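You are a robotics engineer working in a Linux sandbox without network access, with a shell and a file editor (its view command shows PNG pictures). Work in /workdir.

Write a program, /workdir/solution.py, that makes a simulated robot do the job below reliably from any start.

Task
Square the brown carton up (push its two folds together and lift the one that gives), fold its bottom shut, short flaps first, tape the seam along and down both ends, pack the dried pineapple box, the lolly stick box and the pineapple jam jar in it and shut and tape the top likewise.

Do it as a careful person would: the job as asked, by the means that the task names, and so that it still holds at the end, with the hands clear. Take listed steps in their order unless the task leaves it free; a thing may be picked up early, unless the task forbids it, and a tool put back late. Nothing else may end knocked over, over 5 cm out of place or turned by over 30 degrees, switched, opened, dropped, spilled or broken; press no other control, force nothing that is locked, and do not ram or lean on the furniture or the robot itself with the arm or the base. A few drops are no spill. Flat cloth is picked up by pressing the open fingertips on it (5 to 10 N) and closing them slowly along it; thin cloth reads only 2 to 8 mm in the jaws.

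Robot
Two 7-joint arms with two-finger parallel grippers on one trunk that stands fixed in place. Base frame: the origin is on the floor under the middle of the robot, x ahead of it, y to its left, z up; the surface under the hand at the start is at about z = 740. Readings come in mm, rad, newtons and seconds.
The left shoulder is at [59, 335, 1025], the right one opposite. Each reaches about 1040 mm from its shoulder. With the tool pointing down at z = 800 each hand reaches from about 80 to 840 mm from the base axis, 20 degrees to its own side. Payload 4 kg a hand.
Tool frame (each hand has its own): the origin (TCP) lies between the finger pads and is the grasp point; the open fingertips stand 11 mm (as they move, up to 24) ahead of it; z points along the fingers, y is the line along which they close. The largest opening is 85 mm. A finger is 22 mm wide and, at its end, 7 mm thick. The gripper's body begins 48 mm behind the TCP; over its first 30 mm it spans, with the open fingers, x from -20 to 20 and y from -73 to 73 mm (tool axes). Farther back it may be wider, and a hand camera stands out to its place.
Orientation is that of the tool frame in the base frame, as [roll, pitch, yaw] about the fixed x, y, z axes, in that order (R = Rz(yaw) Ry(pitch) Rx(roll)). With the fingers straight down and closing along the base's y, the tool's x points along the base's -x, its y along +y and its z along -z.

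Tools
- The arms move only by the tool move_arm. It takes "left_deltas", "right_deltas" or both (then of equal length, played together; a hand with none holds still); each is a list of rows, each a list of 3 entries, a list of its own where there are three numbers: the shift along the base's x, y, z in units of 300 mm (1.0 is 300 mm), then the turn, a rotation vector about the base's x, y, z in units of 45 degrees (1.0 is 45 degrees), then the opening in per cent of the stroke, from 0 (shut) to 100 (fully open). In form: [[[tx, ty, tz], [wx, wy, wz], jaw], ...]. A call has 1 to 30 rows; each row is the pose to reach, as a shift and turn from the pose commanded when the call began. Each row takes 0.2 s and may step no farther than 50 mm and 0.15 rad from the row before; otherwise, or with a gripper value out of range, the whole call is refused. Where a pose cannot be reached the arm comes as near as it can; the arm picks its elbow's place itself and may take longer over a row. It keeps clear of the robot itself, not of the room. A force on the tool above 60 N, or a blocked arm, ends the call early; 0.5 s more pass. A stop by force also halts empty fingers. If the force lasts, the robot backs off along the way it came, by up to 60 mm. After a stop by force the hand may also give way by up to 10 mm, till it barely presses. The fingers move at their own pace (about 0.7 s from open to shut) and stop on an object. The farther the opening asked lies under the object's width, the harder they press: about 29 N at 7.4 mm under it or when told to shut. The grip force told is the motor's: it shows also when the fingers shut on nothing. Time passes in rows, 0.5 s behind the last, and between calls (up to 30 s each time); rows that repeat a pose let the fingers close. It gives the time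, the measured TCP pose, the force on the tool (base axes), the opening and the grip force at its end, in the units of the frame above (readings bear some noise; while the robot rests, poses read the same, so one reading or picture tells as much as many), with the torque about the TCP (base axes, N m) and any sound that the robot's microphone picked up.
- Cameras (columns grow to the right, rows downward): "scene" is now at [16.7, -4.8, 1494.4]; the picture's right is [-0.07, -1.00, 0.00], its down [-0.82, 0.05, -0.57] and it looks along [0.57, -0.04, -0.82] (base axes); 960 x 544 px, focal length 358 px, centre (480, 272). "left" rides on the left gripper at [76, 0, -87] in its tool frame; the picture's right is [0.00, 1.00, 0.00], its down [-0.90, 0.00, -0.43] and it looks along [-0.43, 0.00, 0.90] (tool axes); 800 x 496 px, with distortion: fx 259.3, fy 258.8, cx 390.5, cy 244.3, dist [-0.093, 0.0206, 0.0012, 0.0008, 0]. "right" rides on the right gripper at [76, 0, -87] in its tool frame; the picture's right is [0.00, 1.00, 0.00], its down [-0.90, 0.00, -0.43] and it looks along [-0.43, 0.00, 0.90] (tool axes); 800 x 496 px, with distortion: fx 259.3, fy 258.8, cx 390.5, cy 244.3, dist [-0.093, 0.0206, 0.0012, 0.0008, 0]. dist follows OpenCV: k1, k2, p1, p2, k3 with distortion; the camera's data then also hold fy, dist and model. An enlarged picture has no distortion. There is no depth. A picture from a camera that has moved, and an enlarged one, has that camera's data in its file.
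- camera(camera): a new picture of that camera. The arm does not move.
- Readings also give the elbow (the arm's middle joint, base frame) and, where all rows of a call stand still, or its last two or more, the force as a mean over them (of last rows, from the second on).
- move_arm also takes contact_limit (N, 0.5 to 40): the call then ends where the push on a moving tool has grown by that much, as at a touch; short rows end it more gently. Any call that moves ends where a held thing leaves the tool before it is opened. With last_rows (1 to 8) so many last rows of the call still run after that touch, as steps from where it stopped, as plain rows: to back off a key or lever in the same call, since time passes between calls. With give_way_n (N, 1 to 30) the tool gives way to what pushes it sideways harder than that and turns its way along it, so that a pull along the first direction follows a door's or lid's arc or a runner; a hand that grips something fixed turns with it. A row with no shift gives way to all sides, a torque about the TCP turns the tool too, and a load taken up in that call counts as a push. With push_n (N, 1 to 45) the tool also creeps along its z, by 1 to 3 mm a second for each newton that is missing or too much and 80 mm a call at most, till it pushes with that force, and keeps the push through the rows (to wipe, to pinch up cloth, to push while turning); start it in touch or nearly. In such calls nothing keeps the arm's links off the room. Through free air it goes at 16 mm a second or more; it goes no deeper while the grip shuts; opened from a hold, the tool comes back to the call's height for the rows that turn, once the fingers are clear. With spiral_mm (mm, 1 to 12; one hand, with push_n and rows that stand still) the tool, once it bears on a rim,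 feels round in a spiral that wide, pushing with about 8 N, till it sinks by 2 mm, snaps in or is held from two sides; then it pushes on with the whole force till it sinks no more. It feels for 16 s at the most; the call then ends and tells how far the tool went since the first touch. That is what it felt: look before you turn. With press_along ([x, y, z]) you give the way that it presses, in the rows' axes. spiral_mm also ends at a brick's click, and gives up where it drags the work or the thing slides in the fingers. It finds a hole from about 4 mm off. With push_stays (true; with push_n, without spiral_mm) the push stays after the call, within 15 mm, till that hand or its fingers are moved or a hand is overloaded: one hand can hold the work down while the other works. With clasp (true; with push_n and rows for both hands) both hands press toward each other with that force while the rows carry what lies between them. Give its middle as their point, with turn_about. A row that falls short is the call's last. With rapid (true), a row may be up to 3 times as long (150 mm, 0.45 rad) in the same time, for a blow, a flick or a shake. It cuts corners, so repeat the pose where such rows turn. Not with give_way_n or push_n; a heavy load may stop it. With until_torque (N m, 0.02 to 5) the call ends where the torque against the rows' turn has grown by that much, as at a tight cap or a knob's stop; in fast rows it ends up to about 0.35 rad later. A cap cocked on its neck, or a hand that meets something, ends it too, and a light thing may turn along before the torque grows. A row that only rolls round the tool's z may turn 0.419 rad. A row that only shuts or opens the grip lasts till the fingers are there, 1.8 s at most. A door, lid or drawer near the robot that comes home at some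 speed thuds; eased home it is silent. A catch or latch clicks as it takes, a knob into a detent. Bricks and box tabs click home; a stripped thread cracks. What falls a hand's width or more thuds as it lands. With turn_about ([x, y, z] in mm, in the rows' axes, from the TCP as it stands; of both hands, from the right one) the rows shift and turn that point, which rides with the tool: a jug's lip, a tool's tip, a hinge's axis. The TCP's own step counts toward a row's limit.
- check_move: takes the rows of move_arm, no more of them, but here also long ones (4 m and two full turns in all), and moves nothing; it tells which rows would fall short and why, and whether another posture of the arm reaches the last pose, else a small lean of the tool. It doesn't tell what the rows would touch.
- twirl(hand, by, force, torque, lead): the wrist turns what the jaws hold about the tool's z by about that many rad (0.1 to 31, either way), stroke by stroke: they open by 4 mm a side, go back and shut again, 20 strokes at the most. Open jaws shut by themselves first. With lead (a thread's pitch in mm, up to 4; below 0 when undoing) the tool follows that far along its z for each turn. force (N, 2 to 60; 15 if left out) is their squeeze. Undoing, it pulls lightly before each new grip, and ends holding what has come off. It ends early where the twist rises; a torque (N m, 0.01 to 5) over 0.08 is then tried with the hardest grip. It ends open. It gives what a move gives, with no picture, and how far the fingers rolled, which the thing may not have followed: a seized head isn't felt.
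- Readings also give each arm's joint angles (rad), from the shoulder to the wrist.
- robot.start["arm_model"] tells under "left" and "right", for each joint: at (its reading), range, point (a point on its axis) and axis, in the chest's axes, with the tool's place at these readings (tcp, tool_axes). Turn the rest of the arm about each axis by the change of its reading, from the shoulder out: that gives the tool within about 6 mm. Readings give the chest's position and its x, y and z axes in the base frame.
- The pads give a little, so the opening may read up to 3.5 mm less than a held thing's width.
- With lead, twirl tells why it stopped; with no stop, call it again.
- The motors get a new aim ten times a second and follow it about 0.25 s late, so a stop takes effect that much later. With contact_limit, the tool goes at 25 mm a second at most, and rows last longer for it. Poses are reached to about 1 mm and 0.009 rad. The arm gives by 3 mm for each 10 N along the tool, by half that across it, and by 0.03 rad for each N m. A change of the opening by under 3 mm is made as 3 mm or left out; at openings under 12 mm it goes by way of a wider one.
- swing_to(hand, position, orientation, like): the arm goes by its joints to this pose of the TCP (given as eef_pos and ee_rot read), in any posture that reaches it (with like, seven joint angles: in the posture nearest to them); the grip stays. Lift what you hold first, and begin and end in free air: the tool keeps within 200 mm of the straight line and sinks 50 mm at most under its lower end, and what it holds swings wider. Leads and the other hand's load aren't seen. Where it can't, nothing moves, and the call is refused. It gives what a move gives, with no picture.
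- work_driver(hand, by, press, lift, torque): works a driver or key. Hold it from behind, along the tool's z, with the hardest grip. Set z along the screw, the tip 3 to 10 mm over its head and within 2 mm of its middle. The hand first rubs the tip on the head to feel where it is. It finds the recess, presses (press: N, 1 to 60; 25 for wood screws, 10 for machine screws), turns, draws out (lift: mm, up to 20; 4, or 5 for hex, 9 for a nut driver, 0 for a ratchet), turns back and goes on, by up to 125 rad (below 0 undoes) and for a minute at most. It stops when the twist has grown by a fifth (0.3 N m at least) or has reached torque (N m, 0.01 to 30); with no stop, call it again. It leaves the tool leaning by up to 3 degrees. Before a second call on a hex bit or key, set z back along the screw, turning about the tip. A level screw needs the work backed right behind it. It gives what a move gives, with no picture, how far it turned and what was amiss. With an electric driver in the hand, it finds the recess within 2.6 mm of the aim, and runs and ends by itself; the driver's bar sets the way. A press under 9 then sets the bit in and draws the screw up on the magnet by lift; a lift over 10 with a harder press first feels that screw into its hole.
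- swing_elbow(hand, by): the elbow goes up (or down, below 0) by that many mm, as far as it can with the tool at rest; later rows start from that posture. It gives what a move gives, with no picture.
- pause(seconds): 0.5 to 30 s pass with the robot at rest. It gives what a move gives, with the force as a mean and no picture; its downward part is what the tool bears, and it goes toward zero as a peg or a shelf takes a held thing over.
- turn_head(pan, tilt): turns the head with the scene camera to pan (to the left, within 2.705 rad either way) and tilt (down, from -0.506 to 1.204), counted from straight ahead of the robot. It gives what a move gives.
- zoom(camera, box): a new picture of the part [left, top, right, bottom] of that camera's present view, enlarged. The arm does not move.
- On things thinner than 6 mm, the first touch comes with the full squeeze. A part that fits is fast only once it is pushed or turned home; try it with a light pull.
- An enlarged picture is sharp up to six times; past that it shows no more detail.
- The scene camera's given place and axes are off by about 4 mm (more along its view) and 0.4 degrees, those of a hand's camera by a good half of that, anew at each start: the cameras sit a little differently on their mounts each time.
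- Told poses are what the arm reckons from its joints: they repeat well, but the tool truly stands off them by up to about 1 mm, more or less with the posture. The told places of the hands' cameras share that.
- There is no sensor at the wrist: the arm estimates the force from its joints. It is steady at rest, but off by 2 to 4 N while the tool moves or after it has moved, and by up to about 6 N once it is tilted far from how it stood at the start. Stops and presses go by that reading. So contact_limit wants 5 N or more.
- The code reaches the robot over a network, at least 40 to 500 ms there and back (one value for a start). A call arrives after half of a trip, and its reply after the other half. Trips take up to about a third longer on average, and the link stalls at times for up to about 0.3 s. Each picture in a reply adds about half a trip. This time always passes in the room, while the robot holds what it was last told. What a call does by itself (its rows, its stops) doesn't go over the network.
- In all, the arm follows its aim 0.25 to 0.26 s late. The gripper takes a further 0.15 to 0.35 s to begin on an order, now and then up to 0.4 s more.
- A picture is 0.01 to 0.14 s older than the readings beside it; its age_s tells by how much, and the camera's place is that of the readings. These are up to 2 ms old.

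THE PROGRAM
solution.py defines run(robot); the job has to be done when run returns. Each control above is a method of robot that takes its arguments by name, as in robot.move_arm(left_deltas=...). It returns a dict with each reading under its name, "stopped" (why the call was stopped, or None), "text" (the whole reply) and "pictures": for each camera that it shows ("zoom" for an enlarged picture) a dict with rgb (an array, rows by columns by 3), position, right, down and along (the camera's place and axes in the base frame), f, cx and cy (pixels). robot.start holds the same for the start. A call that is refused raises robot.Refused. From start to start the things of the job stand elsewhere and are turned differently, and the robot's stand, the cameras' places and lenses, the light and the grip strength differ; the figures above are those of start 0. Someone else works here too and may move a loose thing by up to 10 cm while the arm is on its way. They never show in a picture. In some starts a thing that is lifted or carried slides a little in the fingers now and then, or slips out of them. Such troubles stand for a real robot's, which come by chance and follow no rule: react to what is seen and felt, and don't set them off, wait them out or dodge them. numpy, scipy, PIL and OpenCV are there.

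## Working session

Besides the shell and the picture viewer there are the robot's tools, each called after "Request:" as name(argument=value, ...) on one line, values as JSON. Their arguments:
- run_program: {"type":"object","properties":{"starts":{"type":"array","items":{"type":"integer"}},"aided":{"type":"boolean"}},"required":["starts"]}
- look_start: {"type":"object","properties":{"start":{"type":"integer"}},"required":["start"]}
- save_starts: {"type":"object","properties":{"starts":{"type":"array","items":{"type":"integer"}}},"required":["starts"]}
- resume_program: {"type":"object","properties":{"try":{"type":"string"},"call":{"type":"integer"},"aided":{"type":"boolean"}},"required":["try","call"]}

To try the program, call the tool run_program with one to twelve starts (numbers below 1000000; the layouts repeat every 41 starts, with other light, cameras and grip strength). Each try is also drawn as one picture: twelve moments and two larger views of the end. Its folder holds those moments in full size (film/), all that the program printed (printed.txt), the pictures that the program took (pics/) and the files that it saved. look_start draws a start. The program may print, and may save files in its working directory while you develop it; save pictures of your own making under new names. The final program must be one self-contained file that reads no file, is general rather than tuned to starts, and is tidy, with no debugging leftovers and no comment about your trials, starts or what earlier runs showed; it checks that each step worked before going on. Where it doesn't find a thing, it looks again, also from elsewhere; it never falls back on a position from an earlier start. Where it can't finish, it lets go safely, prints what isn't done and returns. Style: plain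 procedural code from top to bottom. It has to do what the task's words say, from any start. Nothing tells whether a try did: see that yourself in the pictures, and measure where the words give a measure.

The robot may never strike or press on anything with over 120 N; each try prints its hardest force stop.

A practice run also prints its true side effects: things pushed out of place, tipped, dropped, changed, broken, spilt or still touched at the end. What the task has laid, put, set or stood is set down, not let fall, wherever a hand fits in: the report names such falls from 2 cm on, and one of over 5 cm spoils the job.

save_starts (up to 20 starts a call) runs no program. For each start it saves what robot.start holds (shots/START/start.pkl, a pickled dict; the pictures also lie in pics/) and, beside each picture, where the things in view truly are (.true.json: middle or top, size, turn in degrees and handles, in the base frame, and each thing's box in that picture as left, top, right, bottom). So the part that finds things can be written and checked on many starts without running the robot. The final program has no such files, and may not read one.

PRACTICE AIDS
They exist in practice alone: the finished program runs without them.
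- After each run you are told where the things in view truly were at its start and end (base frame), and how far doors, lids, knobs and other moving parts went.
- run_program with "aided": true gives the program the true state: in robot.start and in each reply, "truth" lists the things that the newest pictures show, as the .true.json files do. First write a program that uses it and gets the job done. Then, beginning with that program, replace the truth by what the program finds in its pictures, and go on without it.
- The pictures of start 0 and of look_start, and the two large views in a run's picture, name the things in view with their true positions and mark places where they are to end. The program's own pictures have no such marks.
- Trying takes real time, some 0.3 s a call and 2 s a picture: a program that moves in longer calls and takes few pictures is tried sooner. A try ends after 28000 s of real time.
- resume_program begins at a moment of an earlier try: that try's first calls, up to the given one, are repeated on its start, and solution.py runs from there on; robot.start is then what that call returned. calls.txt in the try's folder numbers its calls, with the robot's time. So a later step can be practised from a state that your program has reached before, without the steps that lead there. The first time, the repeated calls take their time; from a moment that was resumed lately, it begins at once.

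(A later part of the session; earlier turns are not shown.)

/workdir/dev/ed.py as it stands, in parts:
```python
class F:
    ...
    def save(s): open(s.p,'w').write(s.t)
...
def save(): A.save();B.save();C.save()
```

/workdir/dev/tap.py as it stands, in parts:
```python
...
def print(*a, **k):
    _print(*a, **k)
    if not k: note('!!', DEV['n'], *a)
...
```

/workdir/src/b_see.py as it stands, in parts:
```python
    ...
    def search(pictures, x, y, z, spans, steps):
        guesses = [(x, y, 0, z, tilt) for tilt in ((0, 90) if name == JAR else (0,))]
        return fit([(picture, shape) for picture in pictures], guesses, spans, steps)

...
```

```bash
cd /workdir && tail -60 runs/076_start338/log.txt | cut -c1-260
```

```text
492 t1102 move_ rest:289 C[ 428.5 -215.5  790. ] y90 t90 p88 bb90 fb90 lb90 rb90 |l [440 446 1103] F[0 1 -1] o85.1/0 q[-0.2 0.2 0.1 1.5 -0.  1.5 0. ]
492 FIT spot_fallen_good search [595.7 110.5 -18.6 801.   -0.9] q0.98 err[  1.7  -0.5  39.4 801.   -0.9]
492 SPOT [595.7 110.5 772. ] 104 0 true [594 111 770]y122t0
493 t1108 move_ take_good:1418 C[ 428.5 -215.5  790. ] y90 t90 p88 bb90 fb90 lb90 rb90 |l [595 118 988] F[0 1 0] o68.5/0 q[0.3 0.6 0.2 1.3 -0.5 1.1 -1.8]
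494 t1117 move_ take_good:1419 C[ 428.5 -215.5  790. ] y90 t90 p88 bb90 fb90 lb90 rb90 |l [594 117 788] F[0 0 1] o68.5/0 q[0.3 0.8 0.1 1.6 -0.6 0.7 -1.5]
495 t1118 move_ take_good:1430 C[ 428.5 -215.5  790. ] y90 t90 p88 bb90 fb90 lb90 rb90 |l [595 117 790] F[-2 0 4] o49.9/19 q[0.3 0.8 0.1 1.6 -0.6 0.7 -1.5]
496 t1119 move_ pack:1461 C[ 428.5 -215.5  790. ] y90 t90 p88 bb90 fb90 lb90 rb90 |l [595 117 821] F[-1 0 0] o44.2/0 q[0.3 0.8 0.1 1.6 -0.6 0.8 -1.6] stopped in row 2 (left hand): the held thing left the tool; the commanded pose is now the measured one
!! 496 While trying to pack the pineapple jam jar: stopped in row 2 (left hand): the held thing left the tool
497 t1120 move_ let_go:1505 C[ 428.5 -215.5  790. ] y90 t90 p88 bb90 fb90 lb90 rb90 |l [595 117 822] F[-1 0 0] o64.0/0 q[0.3 0.8 0.1 1.6 -0.6 0.8 -1.6]
498 t1123 move_ let_go:1506 C[ 428.5 -215.5  790. ] y90 t90 p88 bb90 fb90 lb90 rb90 |l [595 117 1040] F[-1 0 0] o64.0/0 q[0.3 0.5 0.2 1.2 -0.5 1.3 -1.8]
499 t1125 move_ let_go:1520 C[ 428.5 -215.5  790. ] y90 t90 p88 bb90 fb90 lb90 rb90 |r [439 -447 1102] F[1 2 -1] o85.1/0 q[-0.2 0.2 0.1 1.5 -0.  1.5 0. ]
500 t1128 move_ rest:289 C[ 428.5 -215.5  790. ] y90 t90 p88 bb90 fb90 lb90 rb90 |l [440 446 1102] F[-1 0 0] o64.0/0 q[-0.2 0.2 0.1 1.5 -0.  1.5 0. ] |r [439 -447 1103] F[-2 0 -1] o85.1/0 q[-0.2 0.2 0.1 1.5 -0.  1.5 0. ]
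501 FIT pack find_carton [ 431.4 -216.6  -90. ] q0.86 err[ 2.9 -1.1 -0. ]
503 t1130 move_ spot_fallen_good:623 C[ 428.5 -215.5  790. ] y90 t90 p88 bb90 fb90 lb90 rb90 |r [416 -216 1103] F[2 0 0] o85.1/0 q[0.2 0.2 -0.2 1.5 0.  1.5 -0.3]
505 t1133 move_ rest:289 C[ 428.5 -215.5  790. ] y90 t90 p88 bb90 fb90 lb90 rb90 |r [440 -445 1103] F[0 0 -2] o85.1/0 q[-0.2 0.2 0.1 1.5 -0.  1.5 0. ]
506 t1136 move_ spot_fallen_good:623 C[ 428.5 -215.5  790. ] y90 t90 p88 bb90 fb90 lb90 rb90 |r [586 -218 1103] F[-1 2 -2] o85.1/0 q[0.2 0.6 -0.  0.9 0.  1.7 -0.2]
508 t1138 move_ rest:289 C[ 428.5 -215.5  790. ] y90 t90 p88 bb90 fb90 lb90 rb90 |r [439 -448 1102] F[1 1 0] o85.1/0 q[-0.2 0.2 0.1 1.5 -0.  1.5 0. ]
508 FIT spot_fallen_good search [603.5 111.3  10.1 785.8  84.5] q0.99 err[  8.5   1.3  68.1 785.8  84.5]
508 FIT spot_fallen_good search [ 598.3  116.1 -104.   785.    95.7] q0.98 err[  3.3   6.1 -46.  785.   95.7]
508 FIT spot_fallen_good search [604.   86.7 -86.1 784.6   1.5] q0.35 err[  9.  -23.3 -28.1 784.6   1.5]
510 t1143 move_ spot_fallen_good:627 C[ 428.5 -215.5  790. ] y90 t90 p88 bb90 fb90 lb90 rb90 |l [529  81 1103] F[0 1 0] o84.8/0 q[0.4 0.6 -0.1 0.9 0.1 1.7 -0.5]
512 t1146 move_ rest:289 C[ 428.5 -215.5  790. ] y90 t90 p88 bb90 fb90 lb90 rb90 |l [441 447 1103] F[0 0 1] o84.8/0 q[-0.2 0.2 0.1 1.5 -0.  1.5 0. ]
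513 t1149 move_ spot_fallen_good:627 C[ 428.5 -215.5  790. ] y90 t90 p88 bb90 fb90 lb90 rb90 |l [602 104 1103] F[-1 1 0] o84.8/0 q[0.4 0.7 -0.  0.6 0.  1.8 -0.4]
515 t1152 move_ rest:289 C[ 428.5 -215.5  790. ] y90 t90 p88 bb90 fb90 lb90 rb90 |l [440 445 1103] F[0 -1 1] o84.8/0 q[-0.2 0.2 0.1 1.5 -0.  1.5 0. ]
515 FIT spot_fallen_good search [596.8 110.1  51.6 800.1   4.1] q0.96 err[  1.8   0.1 -70.4 800.1   4.1]
515 SPOT [596.8 110.1 772. ] 104 0 true [595 110 770]y122t0
516 t1156 move_ take_good:1418 C[ 428.5 -215.5  790. ] y90 t90 p88 bb90 fb90 lb90 rb90 |l [596 117 988] F[-2 -2 0] o67.8/0 q[0.3 0.6 0.2 1.3 -0.5 1.2 -1.8]
517 t1165 move_ take_good:1419 C[ 428.5 -215.5  790. ] y90 t90 p88 bb90 fb90 lb90 rb90 |l [595 117 787] F[-1 1 1] o67.8/0 q[0.3 0.8 0.1 1.6 -0.6 0.7 -1.5]
518 t1166 move_ take_good:1430 C[ 428.5 -215.5  790. ] y90 t90 p88 bb90 fb90 lb90 rb90 |l [596 116 788] F[-2 -1 1] o51.5/20 q[0.3 0.8 0.1 1.6 -0.6 0.7 -1.5]
519 t1167 move_ pack:1461 C[ 428.5 -215.5  790. ] y90 t90 p88 bb90 fb90 lb90 rb90 |l [595 116 823] F[-1 0 0] o48.0/0 q[0.3 0.8 0.1 1.5 -0.6 0.8 -1.6] stopped in row 3 (left hand): the held thing left the tool; the commanded pose is now the measured one
!! 519 While trying to pack the pineapple jam jar: stopped in row 3 (left hand): the held thing left the tool
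520 t1169 move_ let_go:1505 C[ 428.5 -215.5  790. ] y90 t90 p88 bb90 fb90 lb90 rb90 |l [596 116 824] F[-1 0 1] o64.0/0 q[0.3 0.8 0.1 1.5 -0.6 0.8 -1.6]
521 t1171 move_ let_go:1506 C[ 428.5 -215.5  790. ] y90 t90 p88 bb90 fb90 lb90 rb90 |l [595 116 1041] F[0 -1 1] o64.0/0 q[0.3 0.5 0.2 1.2 -0.5 1.3 -1.9]
522 t1172 move_ let_go:1520 C[ 428.5 -215.5  790. ] y90 t90 p88 bb90 fb90 lb90 rb90 |r [440 -448 1103] F[1 0 -1] o85.1/0 q[-0.2 0.2 0.1 1.5 -0.  1.5 0. ]
523 t1175 move_ rest:289 C[ 428.5 -215.5  790. ] y90 t90 p88 bb90 fb90 lb90 rb90 |l [440 446 1103] F[-1 -1 1] o64.0/0 q[-0.2 0.2 0.1 1.5 -0.  1.5 0. ] |r [440 -447 1103] F[0 2 0] o85.1/0 q[-0.2 0.2 0.1 1.5 -0.  1.5 0. ]
524 FIT pack find_carton [ 431.5 -216.2  -90. ] q0.86 err[ 3.  -0.7  0. ]
526 t1178 move_ spot_fallen_good:623 C[ 428.5 -215.5  790. ] y90 t90 p88 bb90 fb90 lb90 rb90 |r [417 -216 1103] F[1 1 -3] o85.1/0 q[0.2 0.2 -0.2 1.5 0.  1.5 -0.3]
528 t1180 move_ rest:289 C[ 428.5 -215.5  790. ] y90 t90 p88 bb90 fb90 lb90 rb90 |r [441 -445 1102] F[0 2 0] o85.1/0 q[-0.2 0.2 0.1 1.4 -0.  1.5 0. ]
529 t1184 move_ spot_fallen_good:623 C[ 428.5 -215.5  790. ] y90 t90 p88 bb90 fb90 lb90 rb90 |r [586 -218 1104] F[1 1 -1] o85.1/0 q[0.2 0.6 -0.  0.9 0.  1.7 -0.2]
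531 t1186 move_ rest:289 C[ 428.5 -215.5  790. ] y90 t90 p88 bb90 fb90 lb90 rb90 |r [441 -446 1102] F[0 1 -1] o85.1/0 q[-0.2 0.2 0.1 1.5 -0.  1.5 0. ]
531 FIT spot_fallen_good search [605.8 110.7   8.  784.9  90.6] q0.99 err[  9.8   0.7  66.  784.9  90.6]
531 FIT spot_fallen_good search [ 599.6  115.9 -104.4  785.    92.8] q0.99 err[  3.6   5.9 -46.4 785.   92.8]
531 FIT spot_fallen_good search [605.2  86.1 -90.7 784.3   1.4] q0.35 err[  9.2 -23.9 -32.7 784.3   1.4]
533 t1191 move_ spot_fallen_good:627 C[ 428.5 -215.5  790. ] y90 t90 p88 bb90 fb90 lb90 rb90 |l [525  86 1104] F[-1 0 0] o85.1/0 q[0.4 0.5 -0.1 1.  0.1 1.7 -0.5]
535 t1194 move_ rest:289 C[ 428.5 -215.5  790. ] y90 t90 p88 bb90 fb90 lb90 rb90 |l [440 446 1103] F[0 -1 0] o85.1/0 q[-0.2 0.2 0.1 1.4 -0.  1.5 0. ]
536 t1197 move_ spot_fallen_good:627 C[ 428.5 -215.5  790. ] y90 t90 p88 bb90 fb90 lb90 rb90 |l [603 107 1102] F[-1 0 1] o85.1/0 q[0.4 0.7 -0.  0.6 0.  1.8 -0.4]
538 t1200 move_ rest:289 C[ 428.5 -215.5  790. ] y90 t90 p88 bb90 fb90 lb90 rb90 |l [441 446 1102] F[-1 0 1] o85.1/0 q[-0.2 0.2 0.1 1.5 -0.  1.5 0. ]
538 FIT spot_fallen_good search [597.4 109.6 -30.5 799.2   6.4] q0.96 err[  1.4  -0.4  27.5 799.2   6.4]
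538 SPOT [597.4 109.6 772. ] 104 0 true [596 110 770]y122t0
539 t1206 move_ take_good:1418 C[ 428.5 -215.5  790. ] y90 t90 p88 bb90 fb90 lb90 rb90 |l [595 117 988] F[0 0 0] o67.8/0 q[0.3 0.6 0.2 1.4 -0.5 1.1 -1.8]
540 t1214 move_ take_good:1419 C[ 428.5 -215.5  790. ] y90 t90 p88 bb90 fb90 lb90 rb90 |l [595 118 788] F[0 -1 1] o67.8/0 q[0.3 0.8 0.1 1.6 -0.6 0.7 -1.5]
541 t1216 move_ take_good:1430 C[ 428.5 -215.5  790. ] y90 t90 p88 bb90 fb90 lb90 rb90 |l [595 117 788] F[0 -1 3] o50.9/17 q[0.3 0.8 0.1 1.6 -0.6 0.7 -1.5]
542 t1217 move_ pack:1461 C[ 428.5 -215.5  790. ] y90 t90 p88 bb90 fb90 lb90 rb90 |l [594 117 823] F[-2 -1 0] o48.6/1 q[0.3 0.8 0.1 1.6 -0.6 0.8 -1.6] stopped in row 3 (left hand): the held thing left the tool; the commanded pose is now the measured one
!! 542 While trying to pack the pineapple jam jar: stopped in row 3 (left hand): the held thing left the tool
543 t1218 move_ let_go:1505 C[ 428.5 -215.5  790. ] y90 t90 p88 bb90 fb90 lb90 rb90 |l [594 117 823] F[-1 0 0] o64.3/0 q[0.3 0.8 0.1 1.6 -0.6 0.7 -1.6]
544 t1221 move_ let_go:1506 C[ 428.5 -215.5  790. ] y90 t90 p88 bb90 fb90 lb90 rb90 |l [595 117 1040] F[-1 0 1] o64.3/0 q[0.3 0.5 0.2 1.2 -0.5 1.3 -1.9]
545 t1223 move_ let_go:1520 C[ 428.5 -215.5  790. ] y90 t90 p88 bb90 fb90 lb90 rb90 |r [440 -447 1102] F[0 0 -1] o85.1/0 q[-0.2 0.2 0.1 1.5 -0.  1.5 0. ]
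546 t1226 move_ rest:289 C[ 428.5 -215.5  790. ] y90 t90 p88 bb90 fb90 lb90 rb90 |l [440 445 1102] F[0 -1 1] o64.3/0 q[-0.2 0.2 0.1 1.5 -0.  1.5 0. ] |r [439 -447 1103] F[2 0 -3] o85.1/0 q[-0.2 0.2 0.1 1.5 -0.  1.5 0. ]
FAILED pineapple jam jar dri[ 432 -176  767]y-89t0 lol[ 432 -180  802]y-90t0 pin[598 109 770]y123t0
!! 546 == end 546 1226.0 C[ 428.5 -215.5  790. ] y90 t90 p88 bb90 fb90 lb90 rb90
```

```bash
cd /workdir && grep -n "take_good:14\(19\|30\)\|pack:1461\|SPOT\|!!" runs/076_start338/log.txt | sed -E 's/C\[[^|]*\|/|/; s/ q\[[^]]*\]//g' | cut -c1-200 | tail -62 | head -42; cat dev/xg.py
```

```text
319:!! 278 While trying to pack the pineapple jam jar: dropped on purpose
337:297 SPOT [583.6 242.5 772. ] 102 0 true [581 244 770]y-81t180
339:299 t707 move_ take_good:1419 |l [583 249 788] F[-2 1 2] o67.8/0
340:300 t708 move_ take_good:1430 |l [582 249 788] F[0 0 1] o51.5/21
341:301 t710 move_ pack:1461 |l [583 249 972] F[0 0 1] o62.1/0 heard: thud
343:303 t713 move_ pack:1461 |l [583 249 971] F[0 0 1] o48.0/0
345:!! 304 While trying to pack the pineapple jam jar: dropped on purpose
363:323 SPOT [595.3 113.1 772. ] 104 0 true [594 113 770]y119t0
365:325 t760 move_ take_good:1419 |l [593 120 788] F[-1 -1 1] o67.8/0
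366:326 t762 move_ take_good:1430 |l [593 120 790] F[-2 -1 3] o49.9/18
367:327 t763 move_ pack:1461 |l [593 121 826] F[-1 0 1] o45.1/0 stopped in row 3 (left hand): the held thing left the tool; the commanded pose is now the measured one
368:328 t765 move_ pack:1461 |l [594 120 953] F[-1 0 0] o62.4/0
370:330 t768 move_ pack:1461 |l [594 120 953] F[-1 0 0] o48.3/0
372:!! 331 While trying to pack the pineapple jam jar: dropped on purpose
390:350 SPOT [594.7 112.9 772. ] 104 0 true [594 113 770]y120t0
392:352 t811 move_ take_good:1419 |l [593 120 788] F[-1 0 1] o68.5/0
393:353 t812 move_ take_good:1430 |l [594 119 789] F[-2 0 4] o50.6/19
394:354 t813 move_ pack:1461 |l [593 119 824] F[0 0 0] o48.3/0 stopped in row 3 (left hand): the held thing left the tool; the commanded pose is now the measured one
395:355 t816 move_ pack:1461 |l [593 120 990] F[0 0 1] o62.1/0
397:357 t818 move_ pack:1461 |l [593 120 989] F[0 0 1] o48.0/0
399:!! 358 While trying to pack the pineapple jam jar: dropped on purpose
417:377 SPOT [595.2 112.6 772. ] 104 0 true [594 113 770]y121t0
419:379 t865 move_ take_good:1419 |l [594 120 788] F[-1 0 0] o67.8/0
420:380 t866 move_ take_good:1430 |l [593 120 789] F[-1 0 2] o50.6/19
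421:381 t868 move_ pack:1461 |l [593 120 824] F[0 0 0] o48.3/1 stopped in row 3 (left hand): the held thing left the tool; the commanded pose is now the measured one
422:!! 381 While trying to pack the pineapple jam jar: stopped in row 3 (left hand): the held thing left the tool
440:400 SPOT [596.1 112.2 772. ] 104 0 true [595 112 770]y121t0
442:402 t915 move_ take_good:1419 |l [594 120 788] F[-1 1 2] o67.8/0
443:403 t917 move_ take_good:1430 |l [594 120 789] F[-2 -2 4] o50.6/20
444:404 t918 move_ pack:1461 |l [594 120 820] F[0 0 0] o44.5/0 stopped in row 2 (left hand): the held thing left the tool; the commanded pose is now the measured one
445:!! 404 While trying to pack the pineapple jam jar: stopped in row 2 (left hand): the held thing left the tool
463:423 SPOT [597.  112.3 772. ] 104 0 true [596 113 770]y122t0
465:425 t964 move_ take_good:1419 |l [595 120 788] F[-1 0 1] o67.8/0
466:426 t966 move_ take_good:1430 |l [595 120 788] F[-2 1 4] o50.6/20
467:427 t966 move_ pack:1461 |l [595 120 824] F[0 -1 0] o44.5/0 stopped in row 3 (left hand): the held thing left the tool; the commanded pose is now the measured one
468:!! 427 While trying to pack the pineapple jam jar: stopped in row 3 (left hand): the held thing left the tool
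486:446 SPOT [595.8 111.6 772. ] 104 0 true [595 112 770]y122t0
488:448 t1016 move_ take_good:1419 |l [594 118 788] F[-1 -1 2] o67.8/0
489:449 t1018 move_ take_good:1430 |l [593 118 789] F[-3 -1 4] o50.6/20
490:450 t1019 move_ pack:1461 |l [593 118 824] F[0 0 0] o48.3/0 stopped in row 3 (left hand): the held thing left the tool; the commanded pose is now the measured one
491:!! 450 While trying to pack the pineapple jam jar: stopped in row 3 (left hand): the held thing left the tool
509:469 SPOT [595.3 111.3 772. ] 104 0 true [594 111 770]y122t0

# ---- deliberate drops of the goods, to practise the recovery
import random
_move = move
DROP = dict(plan=[], rows=0)
def goods_status(): return ' '.join(f"{n[:3]}{np.array(DEV['T'][n]['centre']).astype(int)}y{DEV['T'][n]['yaw']:.0f}t{DEV['T'][n]['tilt']}" for n in SIZES if n in DEV['T'])
def move(left=None, right=None, step=40, **k):
    k['step'] = step
    if DROP['plan'] and left is not None and 'left' in state['held'] and k.get('holding'):
        phase, share = DROP['plan'][0]; DROP['rows'] += 1
        if DROP['rows'] == phase:
            rows = spread({'left': left if isinstance(left, list) else [left]}, step, k.get('twist', 7.5))['left']; n = max(1, int(len(rows) * share)); o = aim('left')[2]
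            _move(left=rows[:n] + [opened(p, o + 14) for p in (rows[n:] + rows[-1:] * 3)[:3]], **{**k, 'holding': False, 'touch': None, 'step': step * 1.01}); wait(1); _move(left=opened(aim('left'), o))
            DROP['plan'].pop(0); DROP['rows'] = 0; state['doubts'] = 0; at = aim('left')[0]; state['robot'].camera(camera='left'); note(DEV['n'], 'DROP', phase, share, at, goods_status())
            raise Hitch('dropped on purpose')
    return _move(left, right, **k)
_carry = carry_out
def carry_out(task, step, *a):
    if step is pack: DROP.update(plan=list(random.Random(int(state['robot'].start['left_eef_pos'][0]*10)).choice(PLAN[a[0][:3]])), rows=0)
    r = _carry(task, step, *a); DROP['plan'] = []
    if step is pack: note('PACKED' if r else 'FAILED', a[0], goods_status())
    return r or step is pack

def spot_fallen_good(name, _f=spot_fallen_good):
    r = _f(name); note(DEV['n'], 'SPOT', r[0], round(r[1]), round(r[2]), 'true', *[x for x in goods_status().replace('[ ', '[').split(name[:3])[1:]][:1]); return r
```

```bash
cd /workdir && python3 - <<'E'
import glob
f=sorted(glob.glob('runs/076_start338/pics/*.png'))
print(len(f), f[-7:])
E
```

```text
161 ['runs/076_start338/pics/579_zoom.png', 'runs/076_start338/pics/580_zoom.png', 'runs/076_start338/pics/582_right.png', 'runs/076_start338/pics/585_right.png', 'runs/076_start338/pics/587_zoom.png', 'runs/076_start338/pics/589_left.png', 'runs/076_start338/pics/592_left.png']
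```

```bash
cd /workdir && python3 - <<'E'
from PIL import Image
a=Image.open('runs/076_start338/pics/587_zoom.png'); b=Image.open('runs/076_start338/pics/592_left.png')
m=Image.new('RGB',(a.width+b.width,max(a.height,b.height))); m.paste(a,(0,0)); m.paste(b,(a.width,0)); m.save('/tmp/m.png'); print(m.size)
E
```

```text
(1760, 544)
```

View /tmp/m.png

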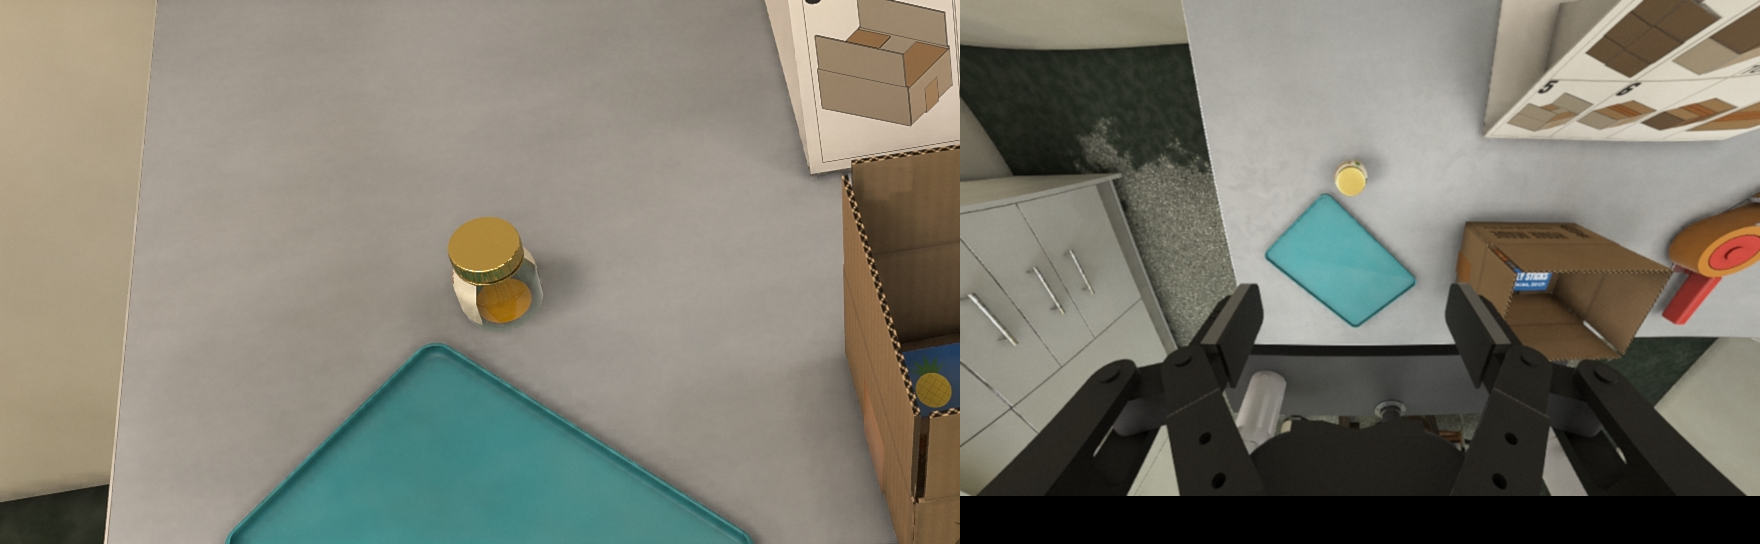

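```bash
cd /workdir && for r in runs/076_start338 runs/076_start469 runs/076_start472 runs/076_start474 runs/069_start*; do echo $r; grep -A1 "take_good:14[0-9][0-9].* o\(49\|5[0-3]\)\.[0-9]/[1-9]" $r/log.txt | grep -v "^--" | sed -E 's/C\[[^|]*\|/|/; s/ q\[[^]]*\]//g' | cut -c1-120 | head -12; done 2>&1 | head -80
```

```text
runs/076_start338
235 t570 move_ take_good:1430 |l [443 108 782] F[0 0 1] o51.5/16
236 t572 move_ pack:1461 |l [443 108 983] F[1 0 0] o51.2/15
274 t659 move_ take_good:1430 |l [477 194 790] F[1 1 2] o51.5/17
275 t661 move_ pack:1461 |l [478 195 970] F[0 0 2] o62.1/0 heard: thud
300 t708 move_ take_good:1430 |l [582 249 788] F[0 0 1] o51.5/21
301 t710 move_ pack:1461 |l [583 249 972] F[0 0 1] o62.1/0 heard: thud
326 t762 move_ take_good:1430 |l [593 120 790] F[-2 -1 3] o49.9/18
327 t763 move_ pack:1461 |l [593 121 826] F[-1 0 1] o45.1/0 stopped in row 3 (left hand): the held thing left the tool; 
353 t812 move_ take_good:1430 |l [594 119 789] F[-2 0 4] o50.6/19
354 t813 move_ pack:1461 |l [593 119 824] F[0 0 0] o48.3/0 stopped in row 3 (left hand): the held thing left the tool; t
380 t866 move_ take_good:1430 |l [593 120 789] F[-1 0 2] o50.6/19
381 t868 move_ pack:1461 |l [593 120 824] F[0 0 0] o48.3/1 stopped in row 3 (left hand): the held thing left the tool; t
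runs/076_start469
243 t601 move_ take_good:1430 |l [446 252 783] F[0 3 1] o51.5/8
244 t603 move_ pack:1461 |l [446 252 982] F[1 2 0] o51.5/7
284 t696 move_ take_good:1430 |l [397 202 791] F[0 2 4] o49.9/19
285 t699 move_ pack:1461 |l [397 202 970] F[1 2 2] o62.4/0 heard: thud
312 t751 move_ take_good:1430 |l [440 266 780] F[0 3 0] o52.0/18
313 t754 move_ pack:1461 |l [439 265 970] F[3 2 2] o61.9/0 heard: thud
340 t810 move_ take_good:1430 |l [361 178 780] F[0 1 2] o51.5/19
341 t813 move_ pack:1461 |l [361 178 952] F[2 0 2] o61.9/0 heard: thud
368 t870 move_ take_good:1430 |l [466 234 780] F[2 2 0] o51.2/19
369 t873 move_ pack:1461 |l [466 234 989] F[0 0 1] o62.9/0 heard: thud
399 t937 move_ take_good:1430 |l [380 164 780] F[1 -1 0] o52.0/19
400 t940 move_ pack:1461 |l [379 163 990] F[1 0 -2] o52.0/19
runs/076_start472
232 t599 move_ take_good:1430 |l [370 167 782] F[1 -1 1] o51.5/15
233 t602 move_ pack:1461 |l [370 167 983] F[2 0 -1] o51.5/15
272 t696 move_ take_good:1430 |l [287 185 789] F[-1 0 -1] o51.2/17
273 t699 move_ pack:1461 |l [286 184 970] F[1 0 0] o62.1/0 heard: thud
298 t754 move_ take_good:1430 |l [289 188 787] F[1 -1 2] o51.2/17
299 t758 move_ pack:1461 |l [289 188 970] F[1 0 0] o62.1/0 heard: thud
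326 t817 move_ take_good:1430 |l [259 219 780] F[-1 0 4] o51.5/19
327 t820 move_ pack:1461 |l [258 218 952] F[0 -2 1] o62.1/0
354 t877 move_ take_good:1430 |l [265 222 778] F[-1 0 2] o51.2/18
355 t881 move_ pack:1461 |l [264 222 989] F[0 -2 1] o62.7/0 heard: thud
474 t1112 move_ take_good:1430 |l [283 346 780] F[1 0 1] o52.0/19
475 t1115 move_ pack:1461 |l [282 346 990] F[0 1 -2] o52.0/18
runs/076_start474
607 t1383 move_ take_good:1430 |l [623 223 782] F[2 1 0] o51.5/8
608 t1386 move_ pack:1461 |l [623 224 983] F[2 1 -1] o51.5/8
647 t1484 move_ take_good:1430 |l [707 257 790] F[0 -1 1] o51.5/20
648 t1485 move_ pack:1461 |l [706 257 896] F[1 0 -1] o47.6/0 stopped in row 6 (left hand): the held thing left the tool;
674 t1543 move_ take_good:1430 |l [707 260 788] F[1 0 0] o51.5/20
675 t1546 move_ pack:1461 |l [707 260 972] F[0 0 0] o62.4/0 heard: thud
702 t1602 move_ take_good:1430 |l [620 224 780] F[0 0 0] o51.5/20
703 t1604 move_ pack:1461 |l [620 224 952] F[0 1 -1] o62.0/0 heard: thud
734 t1669 move_ take_good:1430 |l [713 294 781] F[1 0 0] o51.9/20
735 t1672 move_ pack:1461 |l [714 295 991] F[0 0 -1] o62.4/0 heard: thud
767 t1744 move_ take_good:1430 |l [666 282 780] F[1 1 -1] o51.1/6
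768 t1747 move_ pack:1461 |l [668 281 990] F[1 1 -3] o51.1/6
runs/069_start216
242 t575 move_ take_good:1401 |l [557 188 783] F[-1 2 0] o51.6/10
243 t578 move_ pack:1431 |l [557 189 983] F[0 1 -2] o51.6/10
285 t666 move_ take_good:1401 |l [556 110 789] F[1 3 0] o51.6/16
286 t669 move_ pack:1431 |l [557 110 989] F[1 2 0] o51.6/16
runs/069_start218
240 t666 move_ take_good:1401 |l [402 11 782] F[0 -1 -1] o51.5/11
241 t670 move_ pack:1431 |l [402 11 982] F[0 -2 -2] o51.5/11
283 t779 move_ take_good:1401 |l [489 23 789] F[1 1 0] o51.8/20
284 t782 move_ pack:1431 |l [490 24 990] F[1 1 -2] o51.8/20
runs/069_start235
255 t622 move_ take_good:1401 |l [488 152 783] F[2 -1 2] o52.0/12
256 t626 move_ pack:1431 |l [488 151 982] F[2 -1 -1] o51.7/10
298 t719 move_ take_good:1401 |l [414 113 790] F[3 -1 1] o51.3/19
299 t722 move_ pack:1431 |l [414 114 990] F[3 -2 -1] o51.3/18
```

```bash
cd /workdir && grep -n "measure_hang\|!!" runs/076_start474/log.txt | cut -c1-200 | head -70
```

```text
116:108 FIT hang_gun measure_hang [ 109.3 -126.4  -10.1] q0.90 err[ 0.5  0.5 -1.7]
122:114 FIT tape_half measure_hang [ 109.8 -126.7  -10.7] q0.83 err[ 0.3  0.3 -1. ]
192:172 FIT hang_gun measure_hang [ 106.7 -127.1   -8.2] q0.91 err[ 0.7 -0.3 -1.5]
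196:176 FIT hang_gun measure_hang [ 113.  -128.9   -9.7] q0.89 err[-0.1 -2.4 -0.6]
202:182 FIT tape_half measure_hang [ 113.3 -125.2  -11.7] q0.80 err[ 0.7  1.4 -1.8]
208:!! 187 While trying to tape the bottom to the other end: stopped in row 23 (right hand): the held thing left the tool
233:!! 211 While trying to tape the bottom to the other end: out of reach
269:247 FIT hang_gun measure_hang [ 106.1 -129.    -7.4] q0.92 err[-0.1 -1.1 -0.1]
273:251 FIT hang_gun measure_hang [ 114.1 -129.9  -10.1] q0.88 err[-0.  -3.3 -0.7]
280:258 FIT tape_half measure_hang [ 141.2 -194.    11.2] q-0.42 err[ 123.9 -244.6 -418.1]
281:!! 258 While trying to tape the bottom to the other end: the gun does not hang in the fingers
299:276 FIT hang_gun measure_hang [ 138.3 -105.2   -2.1] q0.55 err[26.5 25.   6.5]
305:282 FIT tape_half measure_hang [ 138.  -106.    -3.5] q0.53 err[24.7 24.8  5.9]
306:!! 282 While trying to tape the bottom to the other end: the gun has turned in the fingers
312:288 FIT let_go measure_hang [ 137.5 -108.2   -3.8] q0.48 err[21.1 21.1  6.9]
340:!! 315 While trying to tape the bottom to the other end: stopped in row 8 (right hand): the held thing left the tool
357:332 FIT hang_gun measure_hang [ 140.  -102.5    1. ] q0.57 err[28.2 24.6  9. ]
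363:338 FIT tape_half measure_hang [ 139.2 -102.8   -1. ] q0.52 err[23.8 24.2  8.2]
364:!! 338 While trying to tape the bottom to the other end: the gun has turned in the fingers
370:344 FIT let_go measure_hang [ 138.4 -104.6   -1.9] q0.49 err[21.  21.3  7.6]
394:368 FIT hang_gun measure_hang [ 138.7 -102.6   -1.6] q0.59 err[28.5 24.8  9.6]
400:374 FIT tape_half measure_hang [ 138.2 -103.8   -2.6] q0.55 err[25.8 22.6  8.4]
401:!! 374 While trying to tape the bottom to the other end: the gun has turned in the fingers
407:380 FIT let_go measure_hang [ 137.8 -105.2   -3.7] q0.53 err[23.9 21.2  8.2]
441:414 FIT hang_gun measure_hang [ 138.5 -103.5   -1.7] q0.58 err[27.7 24.2  9.3]
447:420 FIT tape_half measure_hang [ 137.9 -104.1   -3. ] q0.54 err[25.2 23.5  8.3]
448:!! 420 While trying to tape the bottom to the other end: the gun has turned in the fingers
454:426 FIT let_go measure_hang [ 137.6 -106.1   -3.9] q0.52 err[23.  21.   8.3]
478:450 FIT hang_gun measure_hang [ 138.7 -103.2   -1.5] q0.58 err[28.  23.2  9.4]
484:456 FIT tape_half measure_hang [ 137.6 -104.6   -2.8] q0.56 err[25.1 22.5  8.7]
485:!! 456 While trying to tape the bottom to the other end: the gun has turned in the fingers
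491:462 FIT let_go measure_hang [ 137.5 -105.4   -3.2] q0.53 err[23.4 20.5  8.4]
515:486 FIT hang_gun measure_hang [ 138.5 -102.3   -1.6] q0.58 err[27.8 22.8  9. ]
521:492 FIT tape_half measure_hang [ 138.2 -104.    -2.8] q0.56 err[24.7 20.7  9.4]
522:!! 492 While trying to tape the bottom to the other end: the gun has turned in the fingers
528:498 FIT let_go measure_hang [ 137.4 -104.3   -4.1] q0.51 err[22.1 21.1  8.6]
552:522 FIT hang_gun measure_hang [ 138.7 -101.9   -1.5] q0.58 err[28.6 25.7  9.7]
558:!! 527 While trying to tape the bottom to the other end: stopped in row 4 (right hand): the held thing left the tool
576:545 FIT hang_gun measure_hang [ 107.1 -128.7   -7.5] q0.91 err[ 0.3 -1.8 -0.3]
580:549 FIT hang_gun measure_hang [ 112.8 -127.   -10.3] q0.89 err[ 0.6 -0.2 -1.6]
586:555 FIT tape_half measure_hang [ 113.6 -125.4  -10.5] q0.81 err[ 0.9  0.9 -2.3]
701:!! 652 While trying to pack the pineapple jam jar: dropped on purpose
727:!! 678 While trying to pack the pineapple jam jar: dropped on purpose
755:!! 706 While trying to pack the pineapple jam jar: dropped on purpose
787:!! 738 While trying to pack the pineapple jam jar: dropped on purpose
832:!! 782 == end 782 1786.7 C[ 428. -199.  790.] y90 t90 p88 bb90 fb90 lb90 rb90
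```

```bash
cd /workdir && python3 - <<'E'
import glob,sys
sys.path.insert(0,'dev')
f=sorted(glob.glob('runs/076_start474/pics/*_right.png'))
print([x.split('/')[-1][:3] for x in f])
E
sed -n '282,300p;553,576p' runs/076_start474/log.txt | sed -E 's/C\[[^|]*\|/|/' | cut -c1-220
```

```text
['000', '020', '048', '127', '137', '144', '165', '199', '209', '213', '219', '238', '241', '280', '290', '294', '302', '311', '321', '327', '333', '354', '369', '379', '385', '392', '407', '417', '423', '429', '455', '465', '471', '477', '493', '502', '508', '514', '530', '539', '546', '552', '567', '577', '591', '600', '604', '611', '630', '676', '696', '717', '720', '744', '747', '772', '776', '807', '810', '841']
259 t640 move_ let_go:1507 |r [411 -558 1238] F[1 0 0] o0.0/17 q[-1.  0.1 -0.1 1.2 -0.4 1.6 0.7]
260 t642 move_ withdraw:281 |l [434 -91 1055] F[2 0 -2] o85.0/0 q[0.2 0.4 -0.3 1.8 -1.3 0.9 -1.1]
261 t646 move_ rest:289 |l [439 447 1088] F[1 -1 0] o85.0/0 q[-0.3 0.2 0.  1.5 -0.  1.4 0. ] |r [441 -446 1102] F[1 -2 1] o0.0/17 q[-0.5 0.2 -0.3 1.4 0.1 1.5 -0.1]
262 FIT tape_half find_carton [ 431.  -194.1  -91.2] q0.99 err[ 1.  -0.1 -1.2]
263 FIT clear_gun_away spot_gun [ 448.3 -638.6   18.7] q0.69 err[-3.7  6.4 -4.3]
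264 FIT tape_half find_carton [ 431.  -193.4  -91.5] q0.99 err[ 1.   0.6 -1.5]
265 FIT tape_half spot_gun [ 448.5 -639.1   18.6] q0.69 err[-3.5  5.9 -4.4]
266 t651 move_ seize_gun:855 G[ 452 -645  789] y23 t90 |r [397 -672 937] F[1 -2 0] o60.1/0 q[-1.  0.5 -0.2 1.5 0.1 1.1 1. ]
267 FIT seize_gun look_closer [ 362.  -681.1    3.1] q0.01 err[-90.  -36.1 -19.9]
268 t654 move_ seize_gun:863 G[ 452 -645  789] y23 t90 |r [354 -687 858] F[2 0 0] o60.1/0 q[-1.  0.6 -0.2 1.7 0.2 0.9 1.1]
269 t658 move_ seize_gun:864 G[ 452 -645  789] y23 t90 |r [354 -687 788] F[0 -2 1] o60.1/0 q[-1.  0.7 -0.2 1.8 0.2 0.7 1. ]
270 t660 move_ seize_gun:866 G[ 452 -646  789] y23 t90 |r [354 -687 788] F[0 0 2] o35.5/20 q[-1.  0.7 -0.2 1.8 0.2 0.7 1. ]
271 t663 move_ slide_gun:879 G[ 451 -617  789] y0 t90 |r [345 -616 788] F[1 -5 0] o33.9/17 q[-0.9 0.6 -0.1 2.  0.1 0.5 0.7]
272 t664 move_ hang_gun:962 G[ 452 -616  789] y0 t90 |r [345 -616 788] F[1 -3 0] o33.9/17 q[-0.9 0.6 -0.1 2.  0.1 0.5 0.7]
273 t670 move_ hang_gun:967 G[ 539 -616  932] y1 t90 |r [512 -616 1060] F[0 -3 -3] o33.9/12 q[-0.6 0.6 -0.1 1.1 0.1 1.5 0.5]
274 t674 move_ hang_gun:969 G[ 550 -615  933] y0 t90 |r [513 -616 1061] F[1 0 -5] o33.9/12 q[-1.  0.3 -0.3 1.7 -0.4 0.8 1. ]
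275 t675 move_ hang_gun:970 G[ 549 -616  933] y0 t90 |r [513 -616 1060] F[0 -1 -4] o33.9/20 q[-1.  0.3 -0.3 1.7 -0.4 0.8 1. ]
276 FIT hang_gun measure_hang [ 138.3 -105.2   -2.1] q0.55 err[26.5 25.   6.5]
277 FIT tape_half find_carton [ 430.9 -193.5  -91.5] q0.99 err[ 0.9  0.5 -1.5]
523 FIT tape_half find_carton [ 432.4 -179.4  -88.1] q0.98 err[ 1.9 -0.4 -1.1]
524 t1189 move_ hold_carton:806 |l [430 -90 1005] F[2 0 -1] o85.0/0 q[0.2 0.5 -0.2 2. -1.5 0.8 -0.8]
525 FIT hold_carton check_unmoved [ 432.5 -179.2  -87.6] q0.93 err[ 2.  -0.2 -0.6]
526 t1193 move_ hold_carton:808 |l [431 -90 933] F[0 6 23] o85.4/1 q[0.2 0.7 -0.2 2. -1.7 0.8 -0.5]
527 t1195 move_ tape_half:1310 |r [480 -577 1131] F[-2 0 1] o0.0/17 q[-1.  0.1 -0.1 1.7 -0.7 1.  1.2] stopped in row 4 (right hand): the held thing left the tool; the commanded pose is now the measured one
!! 527 While trying to tape the bottom to the other end: stopped in row 4 (right hand): the held thing left the tool
528 t1196 move_ let_go:1507 |r [480 -577 1131] F[-2 0 1] o0.0/17 q[-1.  0.1 -0.1 1.7 -0.7 1.  1.2]
529 t1198 move_ withdraw:281 |l [430 -71 1070] F[1 1 0] o85.0/0 q[0.2 0.4 -0.2 1.9 -1.3 0.9 -1.1]
530 t1202 move_ rest:289 |l [440 445 1101] F[0 0 0] o85.0/0 q[-0.3 0.2 0.  1.5 -0.  1.5 0. ] |r [440 -447 1103] F[0 -2 2] o0.0/17 q[-0.5 0.2 -0.2 1.4 0.1 1.5 -0.1]
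531 FIT tape_half find_carton [ 433.5 -179.5  -88. ] q0.99 err[ 1.5  0.  -1. ]
532 FIT clear_gun_away spot_gun [ 423.2 -658.1  -22.9] q0.98 err[-0.8 -3.1  1.1]
533 FIT tape_half find_carton [ 433.5 -179.6  -88.1] q0.99 err[ 1.5 -0.1 -1.1]
534 FIT tape_half spot_gun [ 423.4 -658.8  -23.2] q0.98 err[-0.6 -3.8  0.8]
535 t1207 move_ seize_gun:855 G[ 424 -655  769] y-24 t0 |r [363 -649 938] F[2 -3 1] o60.8/0 q[-0.9 0.4 -0.1 1.7 0.  1.  0.4]
536 FIT seize_gun look_closer [ 423.5 -653.5  -22.6] q1.00 err[-0.5  1.5  1.4]
537 t1210 move_ seize_gun:863 G[ 424 -655  769] y-24 t0 |r [322 -628 858] F[1 -3 2] o60.8/0 q[-0.9 0.5 -0.1 2.  0.  0.7 0.4]
538 t1214 move_ seize_gun:864 G[ 424 -655  769] y-24 t0 |r [321 -628 787] F[-1 -1 0] o60.5/0 q[-0.9 0.6 -0.1 2.  0.1 0.5 0.4]
539 t1215 move_ seize_gun:866 G[ 424 -653  769] y-23 t0 |r [321 -628 787] F[-1 -1 0] o21.8/21 q[-0.9 0.6 -0.1 2.  0.  0.5 0.4]
540 t1219 move_ slide_gun:879 G[ 451 -599  769] y0 t0 |r [346 -616 787] F[0 -4 0] o21.8/21 q[-0.9 0.6 -0.1 2.  0.2 0.5 0.6]
541 t1220 move_ hang_gun:962 G[ 451 -599  769] y0 t0 |r [346 -616 787] F[0 -3 0] o21.8/12 q[-0.9 0.6 -0.1 2.  0.2 0.5 0.6]
542 t1227 move_ hang_gun:967 G[ 538 -600  937] y-2 t77 |r [513 -616 1060] F[1 -2 -3] o21.8/13 q[-0.7 0.6 -0.2 1.  0.1 1.5 0.5]
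543 t1230 move_ hang_gun:969 G[ 558 -600  941] y-1 t73 |r [513 -616 1060] F[-1 0 -3] o21.8/13 q[-1.1 0.3 -0.4 1.7 -0.4 0.8 1. ]
544 t1232 move_ hang_gun:970 G[ 558 -600  941] y-2 t73 |r [513 -616 1060] F[2 -2 -4] o21.8/20 q[-1.1 0.3 -0.4 1.7 -0.4 0.8 1. ]
545 FIT hang_gun measure_hang [ 107.1 -128.7   -7.5] q0.91 err[ 0.3 -1.8 -0.3]
```

```bash
cd /workdir && python3 - <<'E'
import glob,re,collections
import numpy as np
rows=[]
for f in sorted(glob.glob('runs/0[67]*_start*/log.txt')):
    L=open(f).read().split('\n')
    for i,l in enumerate(L):
        m=re.match(r'(\d+) FIT \S+ spot_gun \[(.*?)\] q(-?[\d.]+) err\[(.*?)\]',l)
        if m:
            q=float(m.group(3)); e=np.array(m.group(4).split(),float)
            t=None
            for l2 in L[i+1:i+12]:
                g=re.search(r'G\[(.*?)\] y(-?\d+) t(\d+)',l2)
                if g: t=int(g.group(3)); break
            rows.append((q,t,f.split('/')[1],m.group(1),e))
print(len(rows))
ly=[r for r in rows if r[1] is not None and r[1]<5 and np.abs(r[4][:2]).max()<30]
print('lying',len(ly),np.percentile([r[0] for r in ly],[0,1,2,5,10,25,50]))
for r in sorted(ly,key=lambda r:r[0])[:25]: print(r)
print('not lying')
ot=[r for r in rows if r[1] is not None and r[1]>=5]
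for r in sorted(ot,key=lambda r:-r[0])[:30]: print(r)
E
```

```text
597
lying 445 [0.93 0.93 0.93 0.95 0.95 0.96 0.97]
(0.93, 0, '066_start156', '91', array([-1.1,  6.3,  0.8]))
(0.93, 0, '066_start156', '93', array([-0.4,  6.3,  0.7]))
(0.93, 0, '066_start156', '155', array([0.8, 6. , 1. ]))
(0.93, 0, '066_start156', '157', array([0.6, 6.3, 0.9]))
(0.93, 0, '066_start156', '320', array([0.8, 7.1, 1. ]))
(0.93, 0, '066_start156', '322', array([0.5, 7.2, 0.9]))
(0.93, 0, '066_start156', '397', array([-0.1,  6.4,  0.6]))
(0.93, 0, '066_start156', '399', array([-0.4,  6.3,  0.6]))
(0.93, 0, '066_start156', '461', array([0.7, 6.1, 0.7]))
(0.93, 0, '066_start156', '463', array([0.5, 6.1, 0.8]))
(0.93, 0, '066_start156', '502', array([-0. ,  7.1,  1. ]))
(0.93, 0, '066_start156', '503', array([0.2, 7.2, 1. ]))
(0.93, 0, '071_start321', '14', array([-2.6, 20. ,  1.2]))
(0.93, 0, '071_start321', '15', array([-2.7, 19.9,  1.1]))
(0.94, 0, '066_start148', '15', array([-11.5,  10.6,   1.3]))
(0.94, 0, '066_start148', '16', array([-11.7,  10.6,   1.3]))
(0.94, 0, '066_start156', '14', array([6. , 4.3, 0.6]))
(0.94, 0, '066_start156', '15', array([5.7, 3.9, 0.7]))
(0.94, 0, '067_start148', '15', array([-11.8,  10.6,   1.2]))
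(0.94, 0, '067_start148', '16', array([-11.8,  10.7,   1.3]))
(0.94, 0, '068_start148', '15', array([-11.2,  10.6,   1.4]))
(0.94, 0, '068_start148', '16', array([-11.4,  10.5,   1.1]))
(0.95, 0, '060_start101', '484', array([0.7, 0.3, 0.5]))
(0.95, 0, '063_start124', '156', array([-2.1,  2.7, -0.2]))
(0.95, 0, '063_start124', '239', array([-2.8,  2.9,  0.2]))
not lying
(0.73, 90, '076_start474', '319', array([-2.3,  7.4, -7.5]))
(0.73, 90, '076_start474', '321', array([-2.3,  7.1, -7.8]))
(0.73, 90, '076_start474', '357', array([ 1.8,  1.2, -6.5]))
(0.73, 90, '076_start474', '439', array([ 1.9,  2.6, -5.8]))
(0.73, 90, '076_start474', '475', array([ 0.9,  1.7, -6.9]))
(0.72, 90, '076_start474', '355', array([ 1.1,  1.2, -6.7]))
(0.72, 90, '076_start474', '403', array([ 0.7,  2.3, -6.5]))
(0.72, 90, '076_start474', '437', array([ 2.3,  1.7, -6.4]))
(0.72, 90, '076_start474', '473', array([ 1.2,  2. , -6.5]))
(0.72, 90, '076_start474', '509', array([ 3.2,  1.5, -6.7]))
(0.72, 90, '076_start474', '511', array([ 2. ,  1.6, -6.5]))
(0.7, 90, '066_start156', '335', array([ 5.1, 11.9, -6.2]))
(0.69, 90, '076_start474', '263', array([-3.7,  6.4, -4.3]))
(0.69, 90, '076_start474', '265', array([-3.5,  5.9, -4.4]))
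(0.23, 174, '066_start156', '351', array([-13.3,  42.6,   0.8]))
(0.18, 174, '060_start101', '603', array([-76.1, 162.6,   0.7]))
(0.17, 176, '063_start130', '126', array([  6.6,  91.5, -12.2]))
(0.15, 176, '071_start321', '410', array([ 10.6,  91.4, -12.6]))
(0.14, 176, '063_start130', '124', array([26.6, -2.6,  2.2]))
(0.13, 176, '071_start321', '408', array([ -7.6,   1.9, -18.4]))
(0.11, 174, '066_start156', '349', array([-91.4,   4.6, -38.2]))
(0.09, 90, '076_start474', '195', array([  8.7,  14.9, -16.3]))
(0.02, 176, '071_start321', '391', array([22.6, 24.7, -0.7]))
(0.01, 90, '060_start101', '461', array([-22.9,  71.5,  77.6]))
(0.01, 90, '060_start101', '463', array([-22.7,  71. ,  77.5]))
(-0.03, 176, '063_start130', '109', array([-85.1,  60.6, -29.7]))
(-0.04, 90, '076_start474', '193', array([ -5.9, -50.4, -27. ]))
(-0.11, 176, '063_start130', '107', array([ -0.4, -20.1, -25.1]))
(-0.17, 176, '071_start321', '371', array([  5.3, -19.8, -35.4]))
(-0.17, 176, '071_start321', '389', array([-71.2,  55.9, -27.7]))
```

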